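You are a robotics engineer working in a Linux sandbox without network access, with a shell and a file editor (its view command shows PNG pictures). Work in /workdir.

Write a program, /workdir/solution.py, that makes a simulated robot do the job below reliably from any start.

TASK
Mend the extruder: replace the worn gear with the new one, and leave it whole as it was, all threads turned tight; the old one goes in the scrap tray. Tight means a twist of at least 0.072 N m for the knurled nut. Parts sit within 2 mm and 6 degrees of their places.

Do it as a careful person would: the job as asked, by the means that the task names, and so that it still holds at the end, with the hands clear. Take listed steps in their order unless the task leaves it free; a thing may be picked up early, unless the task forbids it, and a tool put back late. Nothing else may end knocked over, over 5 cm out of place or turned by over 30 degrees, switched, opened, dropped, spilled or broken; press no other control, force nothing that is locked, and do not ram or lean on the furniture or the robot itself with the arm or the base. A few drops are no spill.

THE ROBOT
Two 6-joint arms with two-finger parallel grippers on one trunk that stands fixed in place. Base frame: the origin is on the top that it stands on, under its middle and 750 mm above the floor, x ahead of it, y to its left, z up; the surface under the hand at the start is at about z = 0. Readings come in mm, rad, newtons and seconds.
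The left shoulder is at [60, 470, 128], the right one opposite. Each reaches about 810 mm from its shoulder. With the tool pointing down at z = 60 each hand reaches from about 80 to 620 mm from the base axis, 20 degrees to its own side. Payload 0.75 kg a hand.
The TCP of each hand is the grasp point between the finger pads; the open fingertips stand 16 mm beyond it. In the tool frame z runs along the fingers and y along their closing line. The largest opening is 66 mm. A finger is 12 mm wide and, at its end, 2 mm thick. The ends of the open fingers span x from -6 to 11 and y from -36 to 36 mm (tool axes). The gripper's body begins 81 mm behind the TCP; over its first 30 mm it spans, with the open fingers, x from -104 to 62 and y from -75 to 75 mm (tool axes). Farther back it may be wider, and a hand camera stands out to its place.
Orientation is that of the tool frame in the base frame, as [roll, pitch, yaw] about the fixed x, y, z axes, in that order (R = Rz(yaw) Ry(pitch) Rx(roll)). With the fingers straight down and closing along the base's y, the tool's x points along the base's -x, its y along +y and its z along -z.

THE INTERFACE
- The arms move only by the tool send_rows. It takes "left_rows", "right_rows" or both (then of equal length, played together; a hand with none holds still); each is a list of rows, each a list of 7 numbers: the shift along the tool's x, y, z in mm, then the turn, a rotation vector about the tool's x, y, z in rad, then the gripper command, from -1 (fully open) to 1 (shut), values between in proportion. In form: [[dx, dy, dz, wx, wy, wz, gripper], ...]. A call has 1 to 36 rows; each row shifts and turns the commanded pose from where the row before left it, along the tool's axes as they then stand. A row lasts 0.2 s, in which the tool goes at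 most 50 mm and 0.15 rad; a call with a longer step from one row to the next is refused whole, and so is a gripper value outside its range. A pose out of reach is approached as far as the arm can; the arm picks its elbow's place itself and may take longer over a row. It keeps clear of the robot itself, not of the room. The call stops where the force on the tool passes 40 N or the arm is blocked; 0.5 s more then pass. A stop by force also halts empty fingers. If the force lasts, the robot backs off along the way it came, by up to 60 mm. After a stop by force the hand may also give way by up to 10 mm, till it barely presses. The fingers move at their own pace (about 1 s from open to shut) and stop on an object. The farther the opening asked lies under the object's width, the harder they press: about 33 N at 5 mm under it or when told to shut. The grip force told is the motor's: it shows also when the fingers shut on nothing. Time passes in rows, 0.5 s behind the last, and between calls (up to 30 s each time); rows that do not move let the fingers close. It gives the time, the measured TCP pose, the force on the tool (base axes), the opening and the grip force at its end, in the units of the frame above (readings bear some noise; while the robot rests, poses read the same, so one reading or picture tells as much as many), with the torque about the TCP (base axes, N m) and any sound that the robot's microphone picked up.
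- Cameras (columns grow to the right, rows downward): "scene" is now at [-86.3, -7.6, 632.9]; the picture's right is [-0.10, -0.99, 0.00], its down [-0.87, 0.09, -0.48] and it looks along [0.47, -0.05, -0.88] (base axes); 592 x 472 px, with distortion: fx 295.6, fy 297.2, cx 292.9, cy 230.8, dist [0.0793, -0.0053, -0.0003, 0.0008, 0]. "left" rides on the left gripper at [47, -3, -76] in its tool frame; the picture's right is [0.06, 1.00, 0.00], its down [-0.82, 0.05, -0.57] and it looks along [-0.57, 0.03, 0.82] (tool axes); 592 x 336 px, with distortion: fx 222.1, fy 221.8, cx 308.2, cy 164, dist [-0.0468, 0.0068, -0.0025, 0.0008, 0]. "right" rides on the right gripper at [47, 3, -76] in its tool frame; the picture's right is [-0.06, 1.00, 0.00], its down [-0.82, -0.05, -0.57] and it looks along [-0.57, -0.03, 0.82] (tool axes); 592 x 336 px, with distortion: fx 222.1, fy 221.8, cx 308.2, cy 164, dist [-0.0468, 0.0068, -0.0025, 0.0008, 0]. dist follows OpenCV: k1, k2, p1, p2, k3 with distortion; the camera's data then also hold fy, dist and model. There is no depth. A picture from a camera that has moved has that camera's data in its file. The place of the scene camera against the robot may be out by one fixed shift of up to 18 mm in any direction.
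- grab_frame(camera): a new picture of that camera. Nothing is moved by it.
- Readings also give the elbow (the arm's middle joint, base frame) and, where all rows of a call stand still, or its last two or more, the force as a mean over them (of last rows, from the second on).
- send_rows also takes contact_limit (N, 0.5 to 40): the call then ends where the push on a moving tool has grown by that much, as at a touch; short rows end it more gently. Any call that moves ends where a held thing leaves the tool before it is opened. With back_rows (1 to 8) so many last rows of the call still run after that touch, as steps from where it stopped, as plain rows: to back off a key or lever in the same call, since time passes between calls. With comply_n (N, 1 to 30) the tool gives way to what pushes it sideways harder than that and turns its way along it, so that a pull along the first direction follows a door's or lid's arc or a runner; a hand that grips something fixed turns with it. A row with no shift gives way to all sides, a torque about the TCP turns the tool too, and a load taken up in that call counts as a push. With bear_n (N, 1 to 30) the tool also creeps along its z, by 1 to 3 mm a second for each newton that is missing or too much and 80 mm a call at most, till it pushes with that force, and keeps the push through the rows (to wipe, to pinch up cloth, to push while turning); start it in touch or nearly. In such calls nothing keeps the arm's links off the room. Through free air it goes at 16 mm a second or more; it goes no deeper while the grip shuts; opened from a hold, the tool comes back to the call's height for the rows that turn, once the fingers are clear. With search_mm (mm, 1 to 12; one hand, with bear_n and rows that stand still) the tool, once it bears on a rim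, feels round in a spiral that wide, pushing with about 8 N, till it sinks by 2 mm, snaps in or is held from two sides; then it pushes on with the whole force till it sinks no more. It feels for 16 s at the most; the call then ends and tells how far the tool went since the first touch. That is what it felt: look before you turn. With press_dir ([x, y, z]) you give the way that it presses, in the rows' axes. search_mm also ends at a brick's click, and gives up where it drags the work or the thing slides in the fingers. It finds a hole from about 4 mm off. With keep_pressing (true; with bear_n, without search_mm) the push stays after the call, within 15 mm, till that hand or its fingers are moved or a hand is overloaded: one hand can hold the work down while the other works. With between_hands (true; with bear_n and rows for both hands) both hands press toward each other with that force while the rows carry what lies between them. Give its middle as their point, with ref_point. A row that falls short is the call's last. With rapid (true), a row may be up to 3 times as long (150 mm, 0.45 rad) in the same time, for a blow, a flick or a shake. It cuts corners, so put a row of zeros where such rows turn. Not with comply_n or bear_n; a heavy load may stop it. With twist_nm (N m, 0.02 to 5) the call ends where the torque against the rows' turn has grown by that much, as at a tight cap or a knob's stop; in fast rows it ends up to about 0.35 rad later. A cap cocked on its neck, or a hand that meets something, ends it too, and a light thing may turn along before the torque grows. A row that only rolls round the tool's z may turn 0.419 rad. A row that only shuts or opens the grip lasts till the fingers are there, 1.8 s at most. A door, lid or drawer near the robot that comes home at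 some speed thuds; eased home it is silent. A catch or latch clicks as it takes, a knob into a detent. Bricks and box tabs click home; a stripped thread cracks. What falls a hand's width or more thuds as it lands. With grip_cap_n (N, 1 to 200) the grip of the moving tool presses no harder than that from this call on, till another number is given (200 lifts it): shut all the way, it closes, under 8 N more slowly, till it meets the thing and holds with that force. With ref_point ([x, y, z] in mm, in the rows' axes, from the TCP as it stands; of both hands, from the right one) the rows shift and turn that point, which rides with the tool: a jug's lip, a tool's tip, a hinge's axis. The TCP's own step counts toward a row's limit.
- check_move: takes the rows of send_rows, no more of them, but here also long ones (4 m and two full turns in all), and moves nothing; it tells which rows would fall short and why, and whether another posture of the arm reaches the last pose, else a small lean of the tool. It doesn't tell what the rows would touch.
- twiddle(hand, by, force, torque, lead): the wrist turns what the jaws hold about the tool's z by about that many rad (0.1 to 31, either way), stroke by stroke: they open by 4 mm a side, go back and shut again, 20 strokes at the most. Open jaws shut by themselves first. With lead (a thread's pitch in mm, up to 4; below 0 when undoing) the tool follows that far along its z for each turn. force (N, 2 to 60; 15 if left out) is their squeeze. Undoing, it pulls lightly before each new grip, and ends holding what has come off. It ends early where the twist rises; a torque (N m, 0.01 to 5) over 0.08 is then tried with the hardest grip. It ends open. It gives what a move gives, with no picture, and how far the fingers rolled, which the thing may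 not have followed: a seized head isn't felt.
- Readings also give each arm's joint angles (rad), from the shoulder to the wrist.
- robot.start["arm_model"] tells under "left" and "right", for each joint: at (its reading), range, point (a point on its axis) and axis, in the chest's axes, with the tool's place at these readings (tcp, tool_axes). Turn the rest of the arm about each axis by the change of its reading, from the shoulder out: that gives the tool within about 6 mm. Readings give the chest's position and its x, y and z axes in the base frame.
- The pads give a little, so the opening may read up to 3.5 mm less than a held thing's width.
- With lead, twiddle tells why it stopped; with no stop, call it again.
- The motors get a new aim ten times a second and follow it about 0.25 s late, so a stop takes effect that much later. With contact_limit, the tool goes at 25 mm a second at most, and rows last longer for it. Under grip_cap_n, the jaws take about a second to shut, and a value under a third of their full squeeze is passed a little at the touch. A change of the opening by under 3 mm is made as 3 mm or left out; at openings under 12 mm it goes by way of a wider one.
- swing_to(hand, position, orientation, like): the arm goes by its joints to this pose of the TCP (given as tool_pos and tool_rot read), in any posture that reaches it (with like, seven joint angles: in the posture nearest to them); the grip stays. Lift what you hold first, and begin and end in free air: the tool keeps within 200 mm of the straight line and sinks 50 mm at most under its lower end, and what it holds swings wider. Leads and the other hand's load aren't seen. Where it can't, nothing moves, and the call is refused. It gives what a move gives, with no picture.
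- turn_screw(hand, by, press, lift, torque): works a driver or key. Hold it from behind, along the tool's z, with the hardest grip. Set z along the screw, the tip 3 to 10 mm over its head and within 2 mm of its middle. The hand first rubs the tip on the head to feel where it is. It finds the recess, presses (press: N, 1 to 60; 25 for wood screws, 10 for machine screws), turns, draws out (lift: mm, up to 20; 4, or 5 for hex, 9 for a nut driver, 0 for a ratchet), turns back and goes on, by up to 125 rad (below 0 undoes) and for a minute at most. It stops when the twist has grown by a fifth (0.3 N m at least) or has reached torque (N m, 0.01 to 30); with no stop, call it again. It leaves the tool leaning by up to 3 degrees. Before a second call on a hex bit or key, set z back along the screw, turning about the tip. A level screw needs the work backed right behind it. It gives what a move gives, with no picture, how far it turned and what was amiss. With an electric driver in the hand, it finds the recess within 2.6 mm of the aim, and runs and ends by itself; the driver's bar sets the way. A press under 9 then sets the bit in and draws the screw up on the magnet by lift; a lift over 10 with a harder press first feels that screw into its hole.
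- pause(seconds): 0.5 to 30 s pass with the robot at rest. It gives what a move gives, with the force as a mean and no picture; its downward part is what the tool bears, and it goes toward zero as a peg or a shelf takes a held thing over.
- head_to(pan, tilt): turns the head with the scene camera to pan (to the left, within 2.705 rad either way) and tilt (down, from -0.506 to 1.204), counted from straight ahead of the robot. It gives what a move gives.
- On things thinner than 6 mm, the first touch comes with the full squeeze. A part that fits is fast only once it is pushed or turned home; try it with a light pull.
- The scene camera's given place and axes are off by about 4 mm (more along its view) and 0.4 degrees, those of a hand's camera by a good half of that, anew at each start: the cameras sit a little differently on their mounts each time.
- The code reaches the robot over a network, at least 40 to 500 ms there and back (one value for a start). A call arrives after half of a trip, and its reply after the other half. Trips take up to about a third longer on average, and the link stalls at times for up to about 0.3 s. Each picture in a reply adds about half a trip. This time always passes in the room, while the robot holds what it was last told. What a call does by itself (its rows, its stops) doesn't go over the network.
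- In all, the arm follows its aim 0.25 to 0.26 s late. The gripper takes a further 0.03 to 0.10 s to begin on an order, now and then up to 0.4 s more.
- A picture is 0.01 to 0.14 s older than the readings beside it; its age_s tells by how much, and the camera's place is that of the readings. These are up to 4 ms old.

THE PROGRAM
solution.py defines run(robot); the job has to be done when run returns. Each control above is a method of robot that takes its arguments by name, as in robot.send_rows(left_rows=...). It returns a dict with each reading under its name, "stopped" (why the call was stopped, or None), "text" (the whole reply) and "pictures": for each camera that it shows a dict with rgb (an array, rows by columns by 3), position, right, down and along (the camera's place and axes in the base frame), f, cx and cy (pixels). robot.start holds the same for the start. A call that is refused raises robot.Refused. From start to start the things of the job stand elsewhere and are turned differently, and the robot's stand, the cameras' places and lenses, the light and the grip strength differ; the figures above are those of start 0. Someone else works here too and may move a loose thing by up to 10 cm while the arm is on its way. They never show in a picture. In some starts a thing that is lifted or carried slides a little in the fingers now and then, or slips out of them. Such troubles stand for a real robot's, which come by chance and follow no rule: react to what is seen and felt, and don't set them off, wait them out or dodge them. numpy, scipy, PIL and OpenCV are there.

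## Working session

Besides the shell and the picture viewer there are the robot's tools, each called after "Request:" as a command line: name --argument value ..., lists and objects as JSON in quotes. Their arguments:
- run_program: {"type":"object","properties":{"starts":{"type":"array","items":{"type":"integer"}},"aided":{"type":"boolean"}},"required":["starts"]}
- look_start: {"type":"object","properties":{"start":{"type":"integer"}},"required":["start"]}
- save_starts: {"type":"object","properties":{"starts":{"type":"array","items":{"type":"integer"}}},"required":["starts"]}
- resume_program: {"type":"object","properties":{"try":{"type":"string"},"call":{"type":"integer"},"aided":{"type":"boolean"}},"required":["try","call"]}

Start 0 reads:
time: 0.0
left_tool_pos: [395.8, 469.7, 256.8]
left_tool_rot: [3.14, -0.019, 3.133]
left_contact_force: [-0.3, 0.1, 0.6]
left_moment: [-0.01, 0.01, 0.05]
left_finger_gap: 65.9
left_finger_force: 0.1
left_joint angles: [0.002, -0.063, 0.0, 1.548, -0.002, 1.676, -0.007]
left_elbow: [101.1, 470.0, 431.0]
right_tool_pos: [334.2, -455.4, 263.2]
right_tool_rot: [3.142, -0.016, -3.14]
right_contact_force: [0.3, 0.2, 0.7]
right_moment: [0.05, -0.03, 0.0]
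right_finger_gap: 65.9
right_finger_force: 0.1
right_joint angles: [0.052, -0.264, 0.0, 1.735, 0.0, 1.688, 0.051]
right_elbow: [39.0, -470.9, 433.0]
chest position: [0.0, 0.1, 128.2]
chest axes: [[1.0, 0.0, 0.0], [0.0, 1.0, 0.0], [0.0, 0.0, 1.0]]
head pan, tilt: [-0.103, 1.073]
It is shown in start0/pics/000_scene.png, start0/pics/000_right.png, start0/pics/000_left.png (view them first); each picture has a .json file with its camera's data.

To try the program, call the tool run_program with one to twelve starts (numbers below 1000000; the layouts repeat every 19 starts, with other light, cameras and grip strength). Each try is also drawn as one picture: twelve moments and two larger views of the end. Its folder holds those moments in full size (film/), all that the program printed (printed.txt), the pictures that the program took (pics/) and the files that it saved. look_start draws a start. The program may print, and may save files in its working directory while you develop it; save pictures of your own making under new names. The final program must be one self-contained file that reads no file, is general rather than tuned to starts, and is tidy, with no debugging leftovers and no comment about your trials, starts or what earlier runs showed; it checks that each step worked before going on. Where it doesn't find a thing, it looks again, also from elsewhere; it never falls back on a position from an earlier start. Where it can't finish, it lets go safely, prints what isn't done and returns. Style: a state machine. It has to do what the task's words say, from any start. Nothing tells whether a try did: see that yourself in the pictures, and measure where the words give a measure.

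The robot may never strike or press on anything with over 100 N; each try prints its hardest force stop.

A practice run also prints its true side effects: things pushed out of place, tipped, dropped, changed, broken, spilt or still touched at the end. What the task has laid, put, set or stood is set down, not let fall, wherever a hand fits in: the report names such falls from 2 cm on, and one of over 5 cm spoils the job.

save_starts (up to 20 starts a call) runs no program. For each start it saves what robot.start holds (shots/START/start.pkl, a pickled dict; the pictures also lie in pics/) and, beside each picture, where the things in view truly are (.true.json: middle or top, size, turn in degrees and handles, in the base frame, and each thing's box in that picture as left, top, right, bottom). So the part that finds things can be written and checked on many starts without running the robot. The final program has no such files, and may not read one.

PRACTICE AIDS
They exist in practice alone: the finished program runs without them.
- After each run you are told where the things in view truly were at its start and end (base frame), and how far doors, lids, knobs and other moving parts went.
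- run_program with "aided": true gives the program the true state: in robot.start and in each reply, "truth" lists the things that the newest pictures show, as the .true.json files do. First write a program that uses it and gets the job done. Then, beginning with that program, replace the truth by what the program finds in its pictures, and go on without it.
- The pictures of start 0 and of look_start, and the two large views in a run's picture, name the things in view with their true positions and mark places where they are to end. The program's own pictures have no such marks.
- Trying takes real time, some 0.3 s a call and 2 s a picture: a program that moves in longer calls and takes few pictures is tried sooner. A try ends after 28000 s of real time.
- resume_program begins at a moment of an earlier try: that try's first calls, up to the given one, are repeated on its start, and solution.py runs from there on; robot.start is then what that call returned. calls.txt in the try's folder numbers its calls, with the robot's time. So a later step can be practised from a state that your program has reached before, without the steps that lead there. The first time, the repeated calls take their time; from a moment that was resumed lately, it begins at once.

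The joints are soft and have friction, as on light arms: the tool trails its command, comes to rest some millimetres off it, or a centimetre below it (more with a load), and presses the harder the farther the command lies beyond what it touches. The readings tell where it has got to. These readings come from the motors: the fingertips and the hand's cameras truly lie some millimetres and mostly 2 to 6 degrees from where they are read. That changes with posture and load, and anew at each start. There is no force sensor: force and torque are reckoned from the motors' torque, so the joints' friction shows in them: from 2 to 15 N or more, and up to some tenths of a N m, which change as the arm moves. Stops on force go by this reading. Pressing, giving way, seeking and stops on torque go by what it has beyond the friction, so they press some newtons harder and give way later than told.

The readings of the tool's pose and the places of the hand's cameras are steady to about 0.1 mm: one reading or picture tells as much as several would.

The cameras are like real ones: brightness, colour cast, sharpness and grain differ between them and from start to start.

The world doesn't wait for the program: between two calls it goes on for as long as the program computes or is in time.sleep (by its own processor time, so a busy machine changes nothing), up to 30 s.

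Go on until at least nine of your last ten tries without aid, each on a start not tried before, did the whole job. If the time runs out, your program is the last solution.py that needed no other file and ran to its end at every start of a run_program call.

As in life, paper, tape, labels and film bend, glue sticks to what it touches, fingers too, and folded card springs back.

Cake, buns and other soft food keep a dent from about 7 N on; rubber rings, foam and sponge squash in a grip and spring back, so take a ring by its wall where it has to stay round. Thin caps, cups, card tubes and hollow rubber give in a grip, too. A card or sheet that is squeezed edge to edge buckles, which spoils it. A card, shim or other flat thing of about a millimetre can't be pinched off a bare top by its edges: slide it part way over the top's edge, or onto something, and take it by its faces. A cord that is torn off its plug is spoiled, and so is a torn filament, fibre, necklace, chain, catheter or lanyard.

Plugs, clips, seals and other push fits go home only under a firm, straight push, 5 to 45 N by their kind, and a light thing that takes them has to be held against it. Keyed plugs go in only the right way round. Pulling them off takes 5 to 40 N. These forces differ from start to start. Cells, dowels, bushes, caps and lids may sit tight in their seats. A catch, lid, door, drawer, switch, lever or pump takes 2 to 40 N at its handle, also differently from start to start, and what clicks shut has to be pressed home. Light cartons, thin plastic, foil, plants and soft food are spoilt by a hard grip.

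```bash
cd /workdir; ls -laR . | head -50; cat start0/pics/*.json | head -150; nproc; free -g; python3 -V; pip list 2>/dev/null
```

```text
.:
total 16
drwxr-xr-x  4 agent agent 4096 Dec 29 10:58 .
drwxr-xr-x 22 root  root  4096 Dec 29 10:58 ..
drwxr-xr-x  2 agent agent 4096 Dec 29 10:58 pics
drwxr-xr-x  3 agent agent 4096 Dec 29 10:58 start0

./pics:
total 8
drwxr-xr-x 2 agent agent 4096 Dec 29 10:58 .
drwxr-xr-x 4 agent agent 4096 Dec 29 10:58 ..

./start0:
total 12
drwxr-xr-x 3 agent agent 4096 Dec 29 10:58 .
drwxr-xr-x 4 agent agent 4096 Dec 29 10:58 ..
drwxr-xr-x 2 agent agent 4096 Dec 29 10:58 pics

./start0/pics:
total 956
drwxr-xr-x 2 agent agent   4096 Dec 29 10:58 .
drwxr-xr-x 3 agent agent   4096 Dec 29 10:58 ..
-rw-r--r-- 1 agent agent    272 Jan  1  1970 000_left.json
-rw-r--r-- 1 agent agent 239409 Jan  1  1970 000_left.png
-rw-r--r-- 1 agent agent    277 Jan  1  1970 000_right.json
-rw-r--r-- 1 agent agent 267549 Jan  1  1970 000_right.png
-rw-r--r-- 1 agent agent    272 Jan  1  1970 000_scene.json
-rw-r--r-- 1 agent agent 444548 Jan  1  1970 000_scene.png
{"position": [349.6, 467.3, 333.3], "right": [-0.0506, 0.9987, 0.0034], "down": [0.8275, 0.0401, 0.56], "along": [0.5591, 0.0311, -0.8285], "f": 222.1, "cx": 308.2, "cy": 164.0, "fy": 221.8, "dist": [-0.0468, 0.0068, -0.0025, 0.0008, 0], "model": "radial", "age_s": 0.084}{"position": [289.5, -451.6, 340.3], "right": [0.0589, 0.9983, -0.0006], "down": [0.8258, -0.0484, 0.5619], "along": [0.5609, -0.0337, -0.8272], "f": 222.1, "cx": 308.2, "cy": 164.0, "fy": 221.8, "dist": [-0.0468, 0.0068, -0.0025, 0.0008, 0], "model": "radial", "age_s": 0.103}{"position": [-86.3, -7.6, 632.9], "right": [-0.1028, -0.9947, 0.0], "down": [-0.8744, 0.0904, -0.4768], "along": [0.4743, -0.049, -0.879], "f": 295.6, "cx": 292.9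, "cy": 230.8, "fy": 297.2, "dist": [0.0793, -0.0053, -0.0003, 0.0008, 0], "model": "radial", "age_s": 0.093}2
               total        used        free      shared  buff/cache   available
Mem:               3           0           3           0           0           3
Swap:              0           0           0
Python 3.13.15
```

View /workdir/start0/pics/000_scene.png

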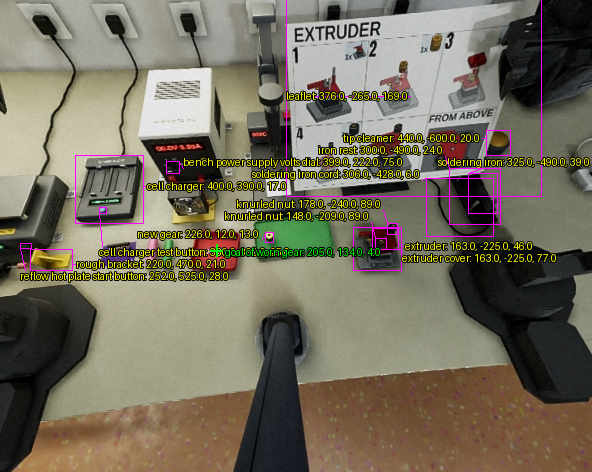

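View /workdir/start0/pics/000_right.png

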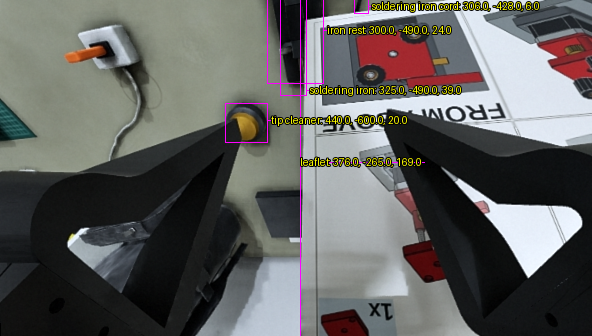

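View /workdir/start0/pics/000_left.png

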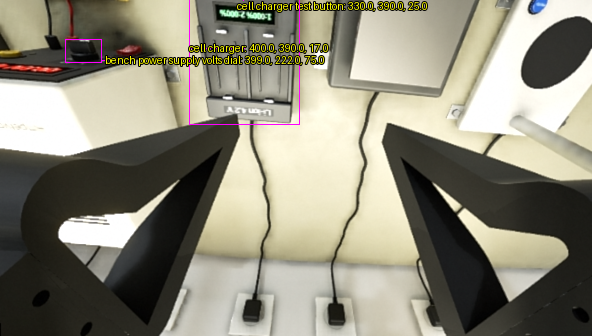

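Request:
save_starts --starts '[0,1,2,3,4,5,6,7,8,9,10,11,12,13,14,15,16,17,18]'

```text
shots/0: start.pkl, pics/000_scene.true.json, pics/000_right.true.json, pics/000_left.true.json
shots/1: start.pkl, pics/000_scene.true.json, pics/000_right.true.json, pics/000_left.true.json
shots/2: start.pkl, pics/000_scene.true.json, pics/000_right.true.json, pics/000_left.true.json
shots/3: start.pkl, pics/000_scene.true.json, pics/000_right.true.json, pics/000_left.true.json
shots/4: start.pkl, pics/000_scene.true.json, pics/000_right.true.json, pics/000_left.true.json
shots/5: start.pkl, pics/000_scene.true.json, pics/000_right.true.json, pics/000_left.true.json
shots/6: start.pkl, pics/000_scene.true.json, pics/000_right.true.json, pics/000_left.true.json
shots/7: start.pkl, pics/000_scene.true.json, pics/000_right.true.json, pics/000_left.true.json
shots/8: start.pkl, pics/000_scene.true.json, pics/000_right.true.json, pics/000_left.true.json
shots/9: start.pkl, pics/000_scene.true.json, pics/000_right.true.json, pics/000_left.true.json
shots/10: start.pkl, pics/000_scene.true.json, pics/000_right.true.json, pics/000_left.true.json
shots/11: start.pkl, pics/000_scene.true.json, pics/000_right.true.json, pics/000_left.true.json
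shots/12: start.pkl, pics/000_scene.true.json, pics/000_right.true.json, pics/000_left.true.json
shots/13: start.pkl, pics/000_scene.true.json, pics/000_right.true.json, pics/000_left.true.json
shots/14: start.pkl, pics/000_scene.true.json, pics/000_right.true.json, pics/000_left.true.json
shots/15: start.pkl, pics/000_scene.true.json, pics/000_right.true.json, pics/000_left.true.json
shots/16: start.pkl, pics/000_scene.true.json, pics/000_right.true.json, pics/000_left.true.json
shots/17: start.pkl, pics/000_scene.true.json, pics/000_right.true.json, pics/000_left.true.json
shots/18: start.pkl, pics/000_scene.true.json, pics/000_right.true.json, pics/000_left.true.json
```

Request:
look_start --start 1

```text
time: 0.0
left_tool_pos: [395.2, 468.4, 250.9]
left_tool_rot: [3.14, -0.021, 3.14]
left_contact_force: [-0.2, -0.2, 0.5]
left_moment: [0.02, -0.03, 0.0]
left_finger_gap: 66.0
left_finger_force: 0.1
left_joint angles: [0.005, -0.065, 0.0, 1.571, -0.002, 1.656, 0.003]
left_elbow: [100.0, 469.9, 430.8]
right_tool_pos: [381.7, -440.5, 257.6]
right_tool_rot: [3.141, -0.018, 3.142]
right_contact_force: [0.7, -0.4, -1.2]
right_moment: [0.03, 0.02, -0.05]
right_finger_gap: 66.0
right_finger_force: 0.1
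right_joint angles: [0.091, -0.105, 0.0, 1.593, 0.002, 1.672, 0.089]
right_elbow: [88.0, -468.0, 433.0]
chest position: [-0.1, -0.1, 128.1]
chest axes: [[1.0, -0.0002, 0.0], [0.0002, 1.0, 0.0], [0.0, 0.0, 1.0]]
head pan, tilt: [0.098, 1.201]
pictures: runs/002_start1/pics/000_scene.png, runs/002_start1/pics/000_right.png, runs/002_start1/pics/000_left.png
```

View /workdir/shots/0/pics/000_scene.png

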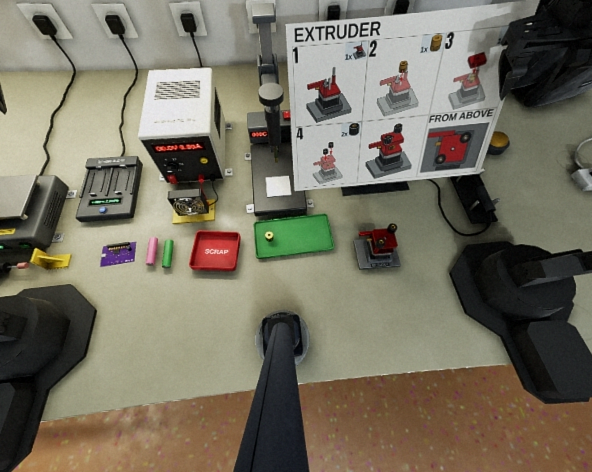

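View /workdir/runs/002_start1/pics/000_scene.png

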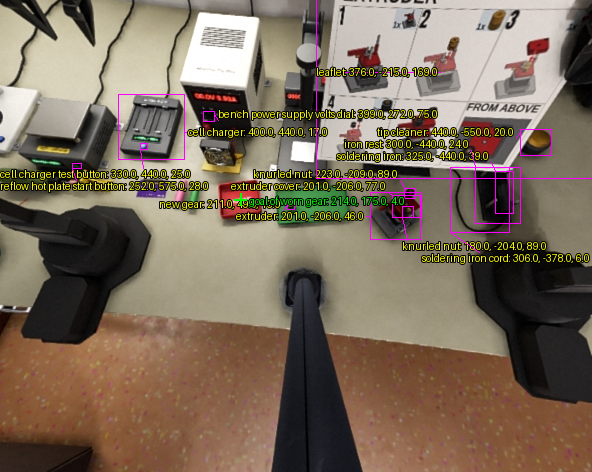

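```bash
cd /workdir; mkdir -p tmp; cat > tmp/z.py <<'E'
import json,cv2,numpy as np
for s in range(19):
    t=json.load(open(f'shots/{s}/pics/000_scene.true.json'))['things']
    o=[]
    for x in t:
        if x['name'] in('extruder','new gear','scrap','knurled nut','leaflet','extruder cover','worn gear'):
            o.append(f"{x['name'][:9]}:{[int(v) for v in x.get('centre',x.get('top'))]} y{x['yaw']:.0f}")
    print(s,' | '.join(o))
    print('    ',[ (x['name'],x.get('size')) for x in t if x['name'] in('extruder','new gear','knurled nut','extruder cover')])
ims=[cv2.imread(f'shots/{s}/pics/000_scene.png') for s in range(19)]
ims.append(ims[0]*0)
for k in range(0,20,4):
    pass
cv2.imwrite('tmp/all_a.png',np.vstack([np.hstack(ims[i:i+3]) for i in (0,3,6)]))
cv2.imwrite('tmp/all_b.png',np.vstack([np.hstack(ims[i:i+3]) for i in (9,12,15)]))
cv2.imwrite('tmp/leaf.png',cv2.resize(ims[0][0:280,270:550],None,fx=4,fy=4,interpolation=cv2.INTER_CUBIC))
E
python3 tmp/z.py
```

```text
0 extruder:[163, -225, 46] y-91 | extruder :[163, -225, 77] y-91 | new gear:[226, 12, 13] y-88 | knurled n:[148, -209, 89] y-91 | knurled n:[178, -240, 89] y-91 | scrap:[205, 134, 4] y-99 | leaflet:[376, -265, 169] y-90
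     [('extruder', [90.0, 70.0, 91.0]), ('extruder cover', [42.0, 42.0, 9.0]), ('new gear', [18.0, 18.0, 18.0]), ('knurled nut', [18.0, 18.0, 14.0]), ('knurled nut', [18.0, 18.0, 14.0])]
1 extruder:[201, -206, 46] y-53 | extruder :[201, -206, 77] y-53 | new gear:[211, 49, 13] y-80 | knurled n:[180, -204, 89] y-53 | knurled n:[223, -209, 89] y-53 | scrap:[214, 175, 4] y-76 | leaflet:[376, -215, 169] y-90
     [('extruder', [90.0, 70.0, 91.0]), ('extruder cover', [42.0, 42.0, 9.0]), ('new gear', [18.0, 18.0, 18.0]), ('knurled nut', [18.0, 18.0, 14.0]), ('knurled nut', [18.0, 18.0, 14.0])]
2 extruder:[178, -190, 46] y-140 | extruder :[178, -190, 77] y-140 | new gear:[188, 47, 13] y-83 | knurled n:[180, -168, 89] y-140 | knurled n:[177, -211, 89] y-140 | scrap:[207, 167, 4] y-88 | leaflet:[376, -215, 169] y-90
     [('extruder', [90.0, 70.0, 91.0]), ('extruder cover', [42.0, 42.0, 9.0]), ('new gear', [18.0, 18.0, 18.0]), ('knurled nut', [18.0, 18.0, 14.0]), ('knurled nut', [18.0, 18.0, 14.0])]
3 extruder:[251, -205, 46] y-88 | extruder :[251, -205, 77] y-88 | new gear:[210, 122, 13] y-82 | knurled n:[235, -190, 89] y-88 | knurled n:[267, -220, 89] y-88 | worn gear:[251, -205, 63] y-88 | scrap:[206, 264, 4] y-73 | leaflet:[376, -115, 169] y-90
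     [('extruder', [90.0, 70.0, 91.0]), ('extruder cover', [42.0, 42.0, 9.0]), ('new gear', [18.0, 18.0, 18.0]), ('knurled nut', [18.0, 18.0, 14.0]), ('knurled nut', [18.0, 18.0, 14.0])]
4 extruder:[48, -234, 46] y-87 | extruder :[48, -234, 77] y-87 | new gear:[201, 40, 13] y-103 | knurled n:[32, -219, 89] y-87 | knurled n:[65, -248, 89] y-87 | scrap:[233, 211, 4] y-88 | leaflet:[376, -215, 169] y-90
     [('extruder', [90.0, 70.0, 91.0]), ('extruder cover', [42.0, 42.0, 9.0]), ('new gear', [18.0, 18.0, 18.0]), ('knurled nut', [18.0, 18.0, 14.0]), ('knurled nut', [18.0, 18.0, 14.0])]
5 extruder:[210, -201, 46] y-134 | extruder :[210, -201, 77] y-134 | new gear:[227, 23, 13] y-97 | knurled n:[210, -179, 89] y-134 | knurled n:[211, -223, 89] y-134 | scrap:[232, 138, 4] y-90 | leaflet:[376, -215, 169] y-90
     [('extruder', [90.0, 70.0, 91.0]), ('extruder cover', [42.0, 42.0, 9.0]), ('new gear', [18.0, 18.0, 18.0]), ('knurled nut', [18.0, 18.0, 14.0]), ('knurled nut', [18.0, 18.0, 14.0])]
6 extruder:[95, -159, 46] y-140 | extruder :[95, -159, 77] y-140 | new gear:[234, 55, 13] y-95 | knurled n:[97, -137, 89] y-140 | knurled n:[93, -181, 89] y-140 | scrap:[181, 197, 4] y-109 | leaflet:[376, -215, 169] y-90
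     [('extruder', [90.0, 70.0, 91.0]), ('extruder cover', [42.0, 42.0, 9.0]), ('new gear', [18.0, 18.0, 18.0]), ('knurled nut', [18.0, 18.0, 14.0]), ('knurled nut', [18.0, 18.0, 14.0])]
7 extruder:[146, -182, 46] y-36 | extruder :[146, -182, 77] y-36 | new gear:[210, 41, 13] y-102 | knurled n:[124, -185, 89] y-36 | knurled n:[168, -178, 89] y-36 | scrap:[223, 176, 4] y-85 | leaflet:[376, -215, 169] y-90
     [('extruder', [90.0, 70.0, 91.0]), ('extruder cover', [42.0, 42.0, 9.0]), ('new gear', [18.0, 18.0, 18.0]), ('knurled nut', [18.0, 18.0, 14.0]), ('knurled nut', [18.0, 18.0, 14.0])]
8 extruder:[197, -156, 46] y-123 | extruder :[197, -156, 77] y-123 | new gear:[228, 132, 13] y-85 | knurled n:[193, -135, 89] y-123 | knurled n:[201, -178, 89] y-123 | scrap:[199, 257, 4] y-59 | leaflet:[376, -115, 169] y-90
     [('extruder', [90.0, 70.0, 91.0]), ('extruder cover', [42.0, 42.0, 9.0]), ('new gear', [18.0, 18.0, 18.0]), ('knurled nut', [18.0, 18.0, 14.0]), ('knurled nut', [18.0, 18.0, 14.0])]
9 extruder:[83, -139, 46] y-95 | extruder :[83, -139, 77] y-95 | new gear:[202, 48, 13] y-92 | knurled n:[69, -123, 89] y-95 | knurled n:[97, -156, 89] y-95 | scrap:[221, 174, 4] y-69 | leaflet:[376, -215, 169] y-90
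     [('extruder', [90.0, 70.0, 91.0]), ('extruder cover', [42.0, 42.0, 9.0]), ('new gear', [18.0, 18.0, 18.0]), ('knurled nut', [18.0, 18.0, 14.0]), ('knurled nut', [18.0, 18.0, 14.0])]
10 extruder:[201, -214, 46] y-81 | extruder :[201, -214, 77] y-81 | new gear:[211, 63, 13] y-79 | knurled n:[183, -201, 89] y-81 | knurled n:[219, -227, 89] y-81 | scrap:[210, 229, 4] y-98 | leaflet:[376, -165, 169] y-90
     [('extruder', [90.0, 70.0, 91.0]), ('extruder cover', [42.0, 42.0, 9.0]), ('new gear', [18.0, 18.0, 18.0]), ('knurled nut', [18.0, 18.0, 14.0]), ('knurled nut', [18.0, 18.0, 14.0])]
11 extruder:[149, -182, 46] y-64 | extruder :[149, -182, 77] y-64 | new gear:[221, 47, 13] y-88 | knurled n:[128, -175, 89] y-64 | knurled n:[170, -189, 89] y-64 | scrap:[187, 200, 4] y-100 | leaflet:[376, -215, 169] y-90
     [('extruder', [90.0, 70.0, 91.0]), ('extruder cover', [42.0, 42.0, 9.0]), ('new gear', [18.0, 18.0, 18.0]), ('knurled nut', [18.0, 18.0, 14.0]), ('knurled nut', [18.0, 18.0, 14.0])]
12 extruder:[213, -246, 46] y-101 | extruder :[213, -246, 77] y-101 | new gear:[227, 34, 13] y-120 | knurled n:[201, -228, 89] y-101 | knurled n:[225, -264, 89] y-101 | scrap:[204, 192, 4] y-59 | leaflet:[376, -215, 169] y-90
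     [('extruder', [90.0, 70.0, 91.0]), ('extruder cover', [42.0, 42.0, 9.0]), ('new gear', [18.0, 18.0, 18.0]), ('knurled nut', [18.0, 18.0, 14.0]), ('knurled nut', [18.0, 18.0, 14.0])]
13 extruder:[73, -197, 46] y-86 | extruder :[73, -197, 77] y-86 | new gear:[209, 26, 13] y-98 | knurled n:[56, -183, 89] y-86 | knurled n:[89, -212, 89] y-86 | scrap:[236, 191, 4] y-101 | leaflet:[376, -215, 169] y-90
     [('extruder', [90.0, 70.0, 91.0]), ('extruder cover', [42.0, 42.0, 9.0]), ('new gear', [18.0, 18.0, 18.0]), ('knurled nut', [18.0, 18.0, 14.0]), ('knurled nut', [18.0, 18.0, 14.0])]
14 extruder:[160, -192, 46] y-142 | extruder :[160, -192, 77] y-142 | new gear:[198, 60, 13] y-90 | knurled n:[162, -171, 89] y-142 | knurled n:[157, -214, 89] y-142 | scrap:[202, 206, 4] y-103 | leaflet:[376, -215, 169] y-90
     [('extruder', [90.0, 70.0, 91.0]), ('extruder cover', [42.0, 42.0, 9.0]), ('new gear', [18.0, 18.0, 18.0]), ('knurled nut', [18.0, 18.0, 14.0]), ('knurled nut', [18.0, 18.0, 14.0])]
15 extruder:[235, -186, 46] y-93 | extruder :[235, -186, 77] y-93 | new gear:[223, 41, 13] y-91 | knurled n:[221, -170, 89] y-93 | knurled n:[250, -203, 89] y-93 | scrap:[195, 192, 4] y-88 | leaflet:[376, -215, 169] y-90
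     [('extruder', [90.0, 70.0, 91.0]), ('extruder cover', [42.0, 42.0, 9.0]), ('new gear', [18.0, 18.0, 18.0]), ('knurled nut', [18.0, 18.0, 14.0]), ('knurled nut', [18.0, 18.0, 14.0])]
16 extruder:[190, -201, 46] y-139 | extruder :[190, -201, 77] y-139 | new gear:[227, 46, 13] y-86 | knurled n:[191, -179, 89] y-139 | knurled n:[188, -223, 89] y-139 | scrap:[207, 175, 4] y-79 | leaflet:[376, -215, 169] y-90
     [('extruder', [90.0, 70.0, 91.0]), ('extruder cover', [42.0, 42.0, 9.0]), ('new gear', [18.0, 18.0, 18.0]), ('knurled nut', [18.0, 18.0, 14.0]), ('knurled nut', [18.0, 18.0, 14.0])]
17 extruder:[129, -244, 46] y-142 | extruder :[129, -244, 77] y-142 | new gear:[210, -11, 13] y-88 | knurled n:[132, -222, 89] y-142 | knurled n:[126, -266, 89] y-142 | scrap:[226, 137, 4] y-107 | leaflet:[376, -265, 169] y-90
     [('extruder', [90.0, 70.0, 91.0]), ('extruder cover', [42.0, 42.0, 9.0]), ('new gear', [18.0, 18.0, 18.0]), ('knurled nut', [18.0, 18.0, 14.0]), ('knurled nut', [18.0, 18.0, 14.0])]
18 extruder:[130, -176, 46] y-102 | extruder :[130, -176, 77] y-102 | new gear:[203, 55, 13] y-94 | knurled n:[118, -158, 89] y-102 | knurled n:[142, -195, 89] y-102 | scrap:[198, 183, 4] y-72 | leaflet:[376, -215, 169] y-90
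     [('extruder', [90.0, 70.0, 91.0]), ('extruder cover', [42.0, 42.0, 9.0]), ('new gear', [18.0, 18.0, 18.0]), ('knurled nut', [18.0, 18.0, 14.0]), ('knurled nut', [18.0, 18.0, 14.0])]
```

View /workdir/tmp/leaf.png

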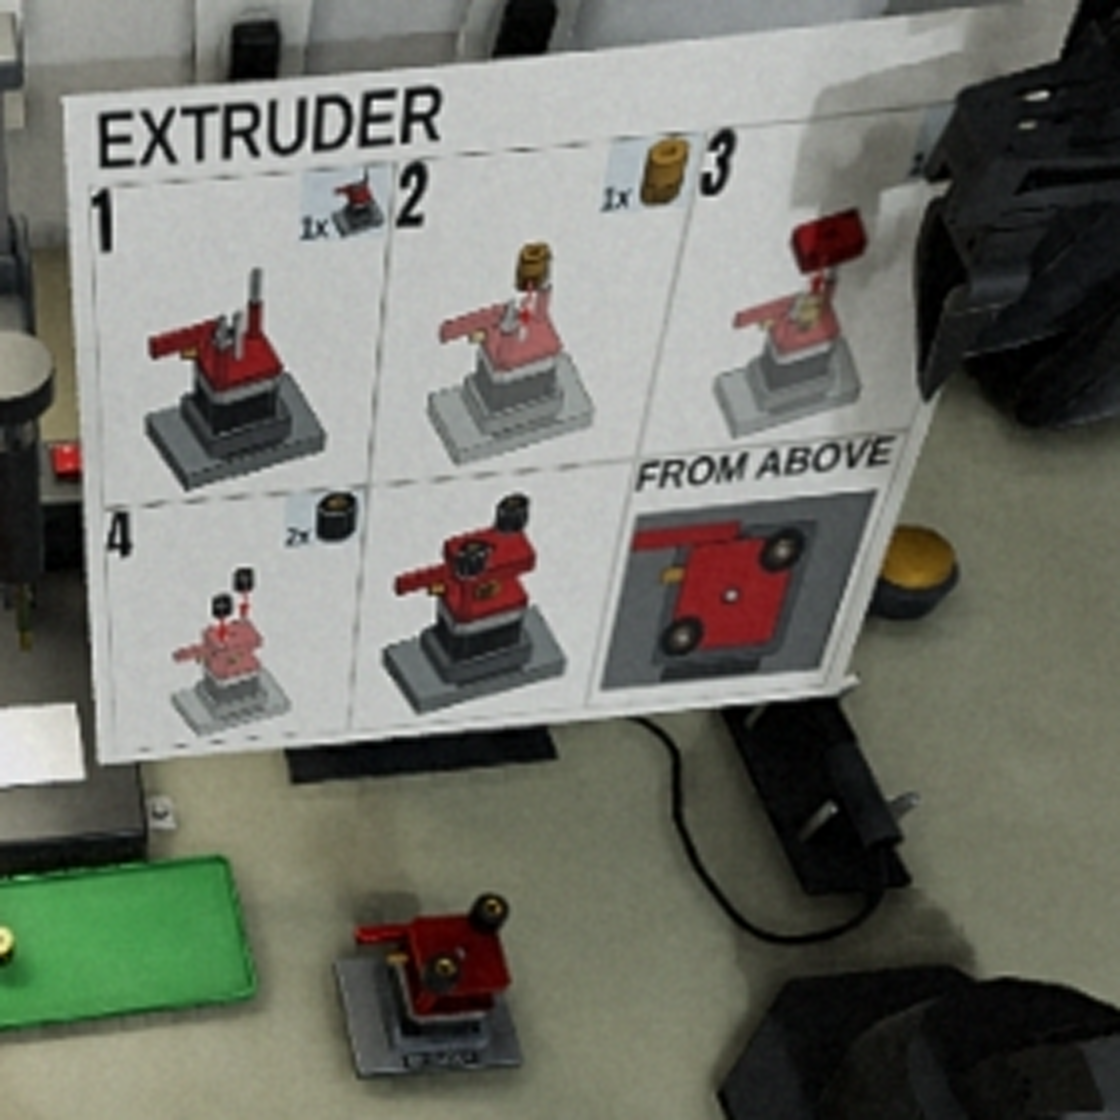

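View /workdir/tmp/all_a.png

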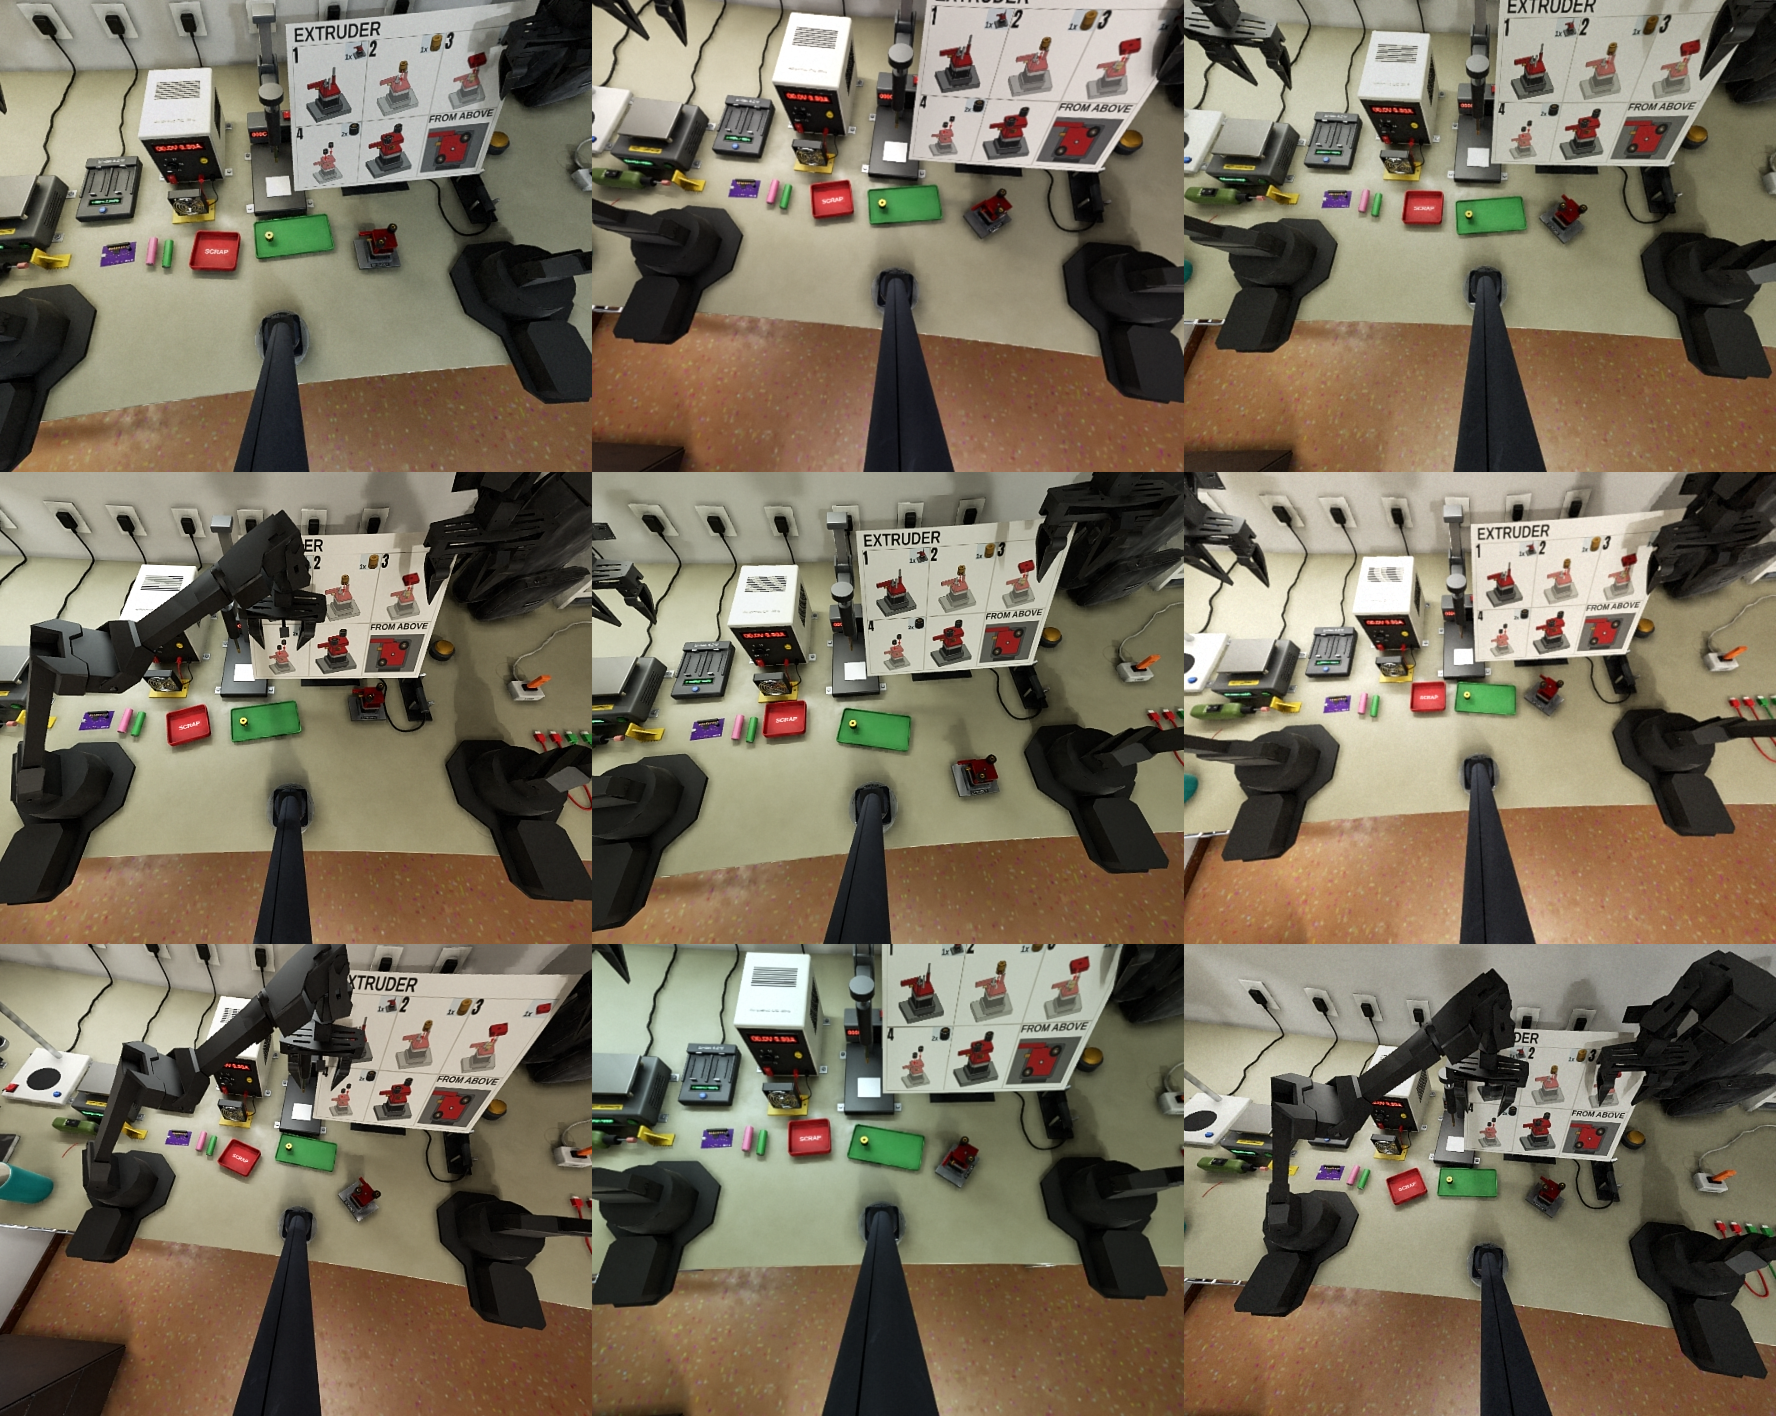

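View /workdir/tmp/all_b.png

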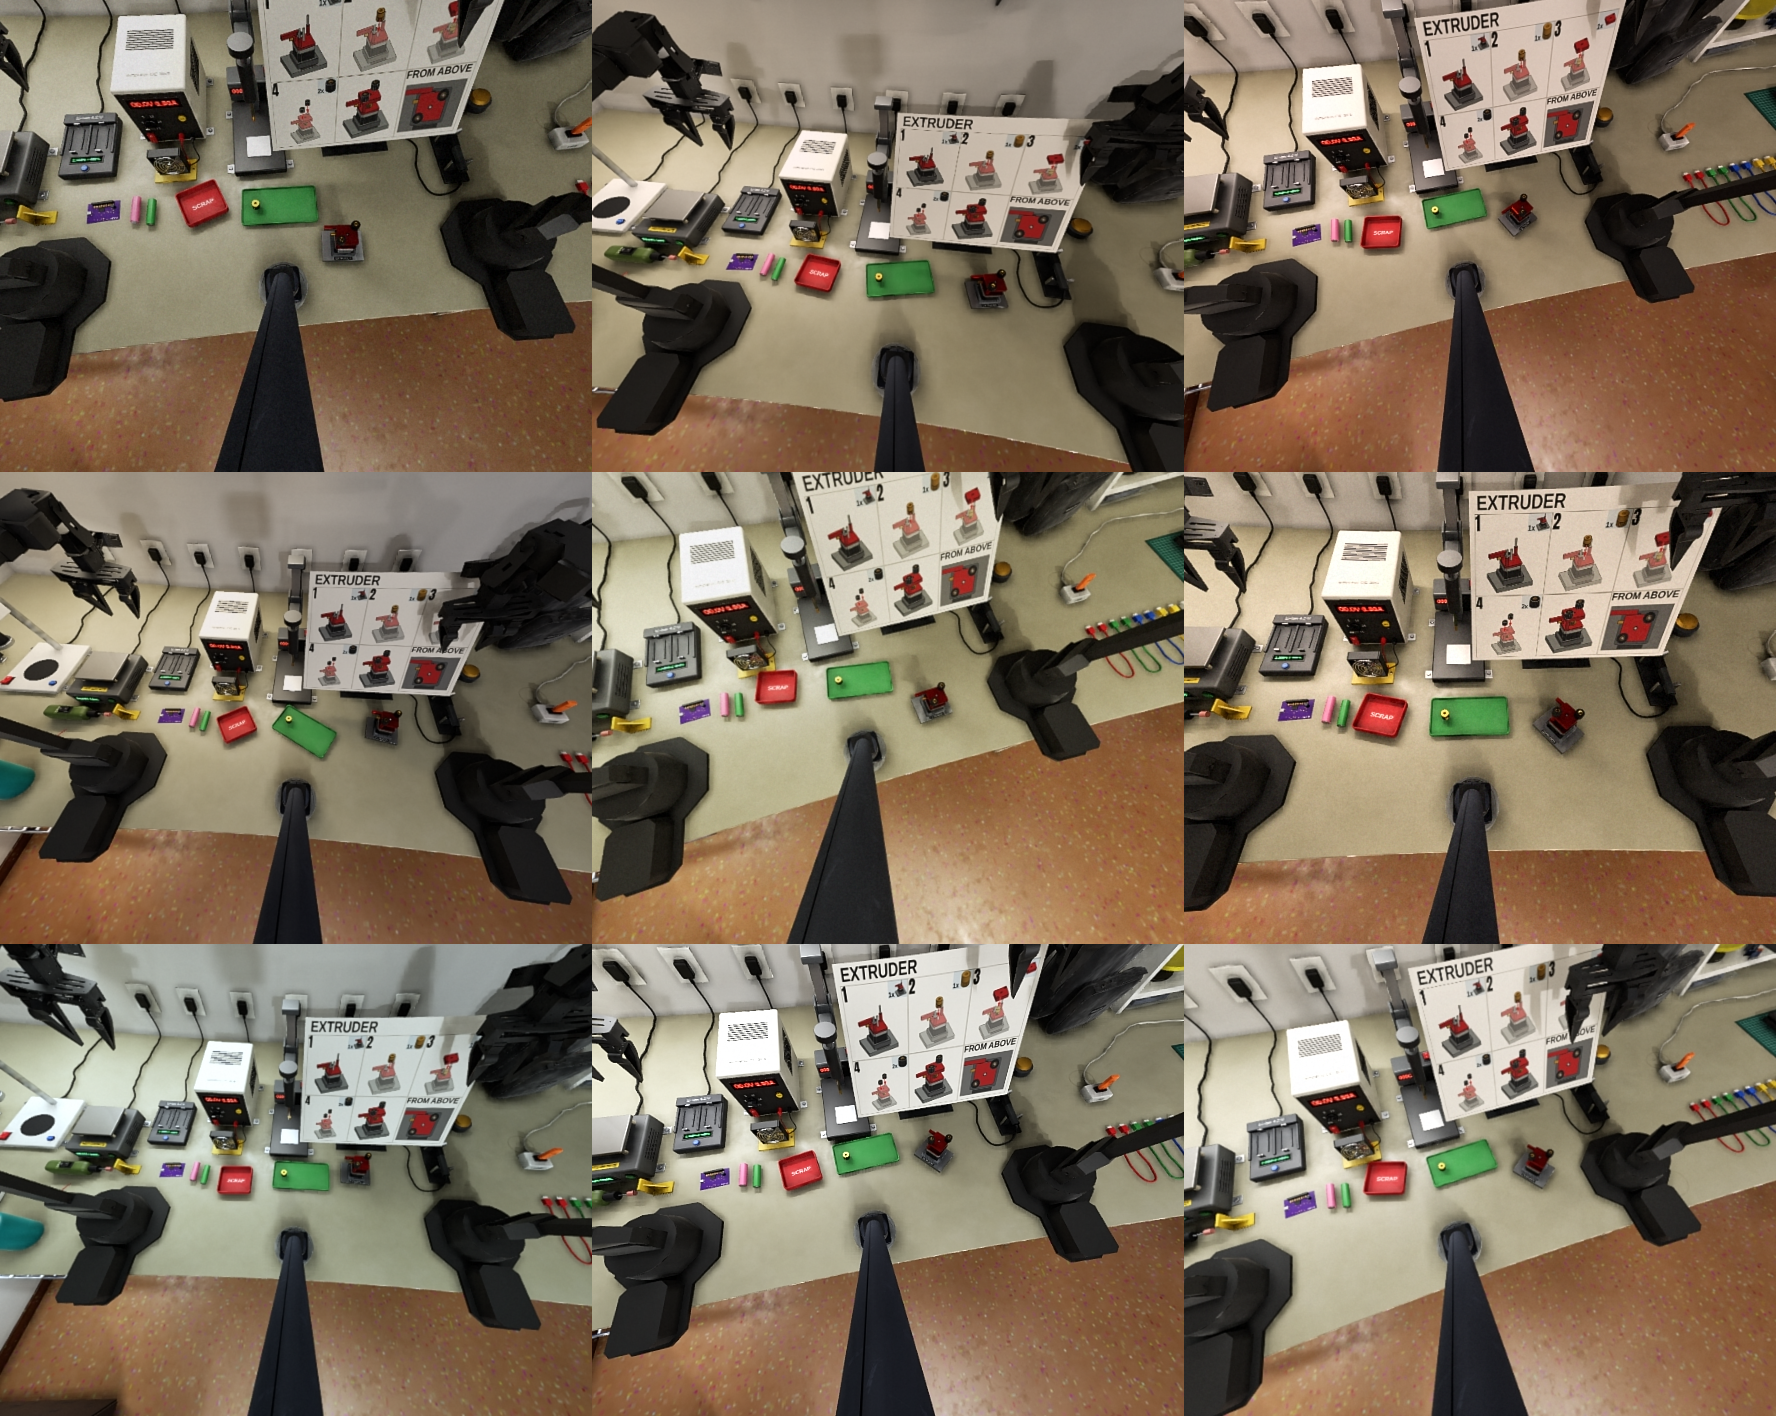

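```bash
cd /workdir; cat > solution.py <<'E'
import numpy as np, pickle, os, sys, time
from scipy.spatial.transform import Rotation as Rot
np.set_printoptions(precision=2, suppress=True, linewidth=200)
def down(yaw, tilt=0.0):
    return (Rot.from_euler('z', yaw) * Rot.from_euler('y', -tilt)).as_matrix() @ np.diag([-1., 1., -1.])
class Arm:
    def __init__(s, robot, side):
        s.r, s.side = robot, side
        s.take(robot.start)
        s.cp, s.cR = s.p.copy(), s.R.copy()
        s.g = -1
        s.log=[]
    def take(s, rep):
        s.rep = rep
        s.p = np.array(rep[s.side + '_tool_pos'], float)
        s.R = Rot.from_euler('xyz', rep[s.side + '_tool_rot']).as_matrix()
    def go(s, p, R=None, step=30, **kw):
        R = s.cR if R is None else R
        p = np.array(p, float)
        w = Rot.from_matrix(s.cR.T @ R).as_rotvec()
        n = int(max(1, np.ceil(np.linalg.norm(p - s.cp) / step), np.ceil(np.linalg.norm(w) / 0.12)))
        rows = []; d = (p - s.cp) / n; Rk = s.cR
        for i in range(n):
            rows.append([*(Rk.T @ d), *(w / n), s.g]); Rk = Rk @ Rot.from_rotvec(w / n).as_matrix()
        rows = [[float(v) for v in r] for r in rows]
        t=time.time()
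        rep = s.r.send_rows(**{s.side + '_rows': rows}, **kw)
        s.cp, s.cR = p, R
        s.take(rep)
        print('go', p, 'err', s.p - p, np.degrees(Rot.from_matrix(s.R @ R.T).as_rotvec()), 'F', rep[s.side+'_contact_force'], rep['stopped'], list(rep.get('pictures',{})), round(time.time()-t,2), rep['time'])
        return rep
def run(robot):
    print(os.getcwd(), os.listdir('.'), os.path.exists('/workdir/tmp'), dir(robot))
    T = {t['name']: t for t in robot.start['truth']} if isinstance(robot.start['truth'], list) else robot.start['truth']
    print(robot.start['truth'])
    e = np.array(T['extruder']['centre'])
    a = Arm(robot, 'right')
    rep = a.go([220, -440, 280], down(0))
    print(rep['text']); print(rep.keys())
    log=[]
    def snap():
        r = robot.grab_frame(camera='right')
        log.append(dict(pic=r['pictures']['right'], p=a.p, R=a.R, q=a.rep['right_joint angles'], truth=r.get('truth')))
        return r
    yaw0 = np.arctan2(e[1] + 470, e[0] - 60)
    a.go([e[0], e[1], 220], down(yaw0)); r=snap(); print(r['text'], r.keys())
    a.go([e[0], e[1], 170]); snap()
    a.go([e[0], e[1], 135]); snap()
    for dy in (-0.8, -1.6, -2.4, 0, 0.8, 1.6, 2.4):
        a.go([e[0], e[1], 135], down(yaw0 + dy)); snap()
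    a.go([e[0], e[1], 160], down(yaw0))
    for yw in (yaw0, yaw0+0.8, yaw0+1.6):
        u = np.array([np.cos(yw), np.sin(yw), 0])
        a.go(np.array([e[0], e[1], 160]) - 65 * u, down(yw)); snap()
        a.go(np.array([e[0], e[1], 80]) - 65 * u, down(yw, 0.35)); snap()
        a.go(np.array([e[0], e[1], 160]) - 65 * u, down(yw))
    pickle.dump(log, open('log.pkl', 'wb'))
E
```

```text
(no output)
```

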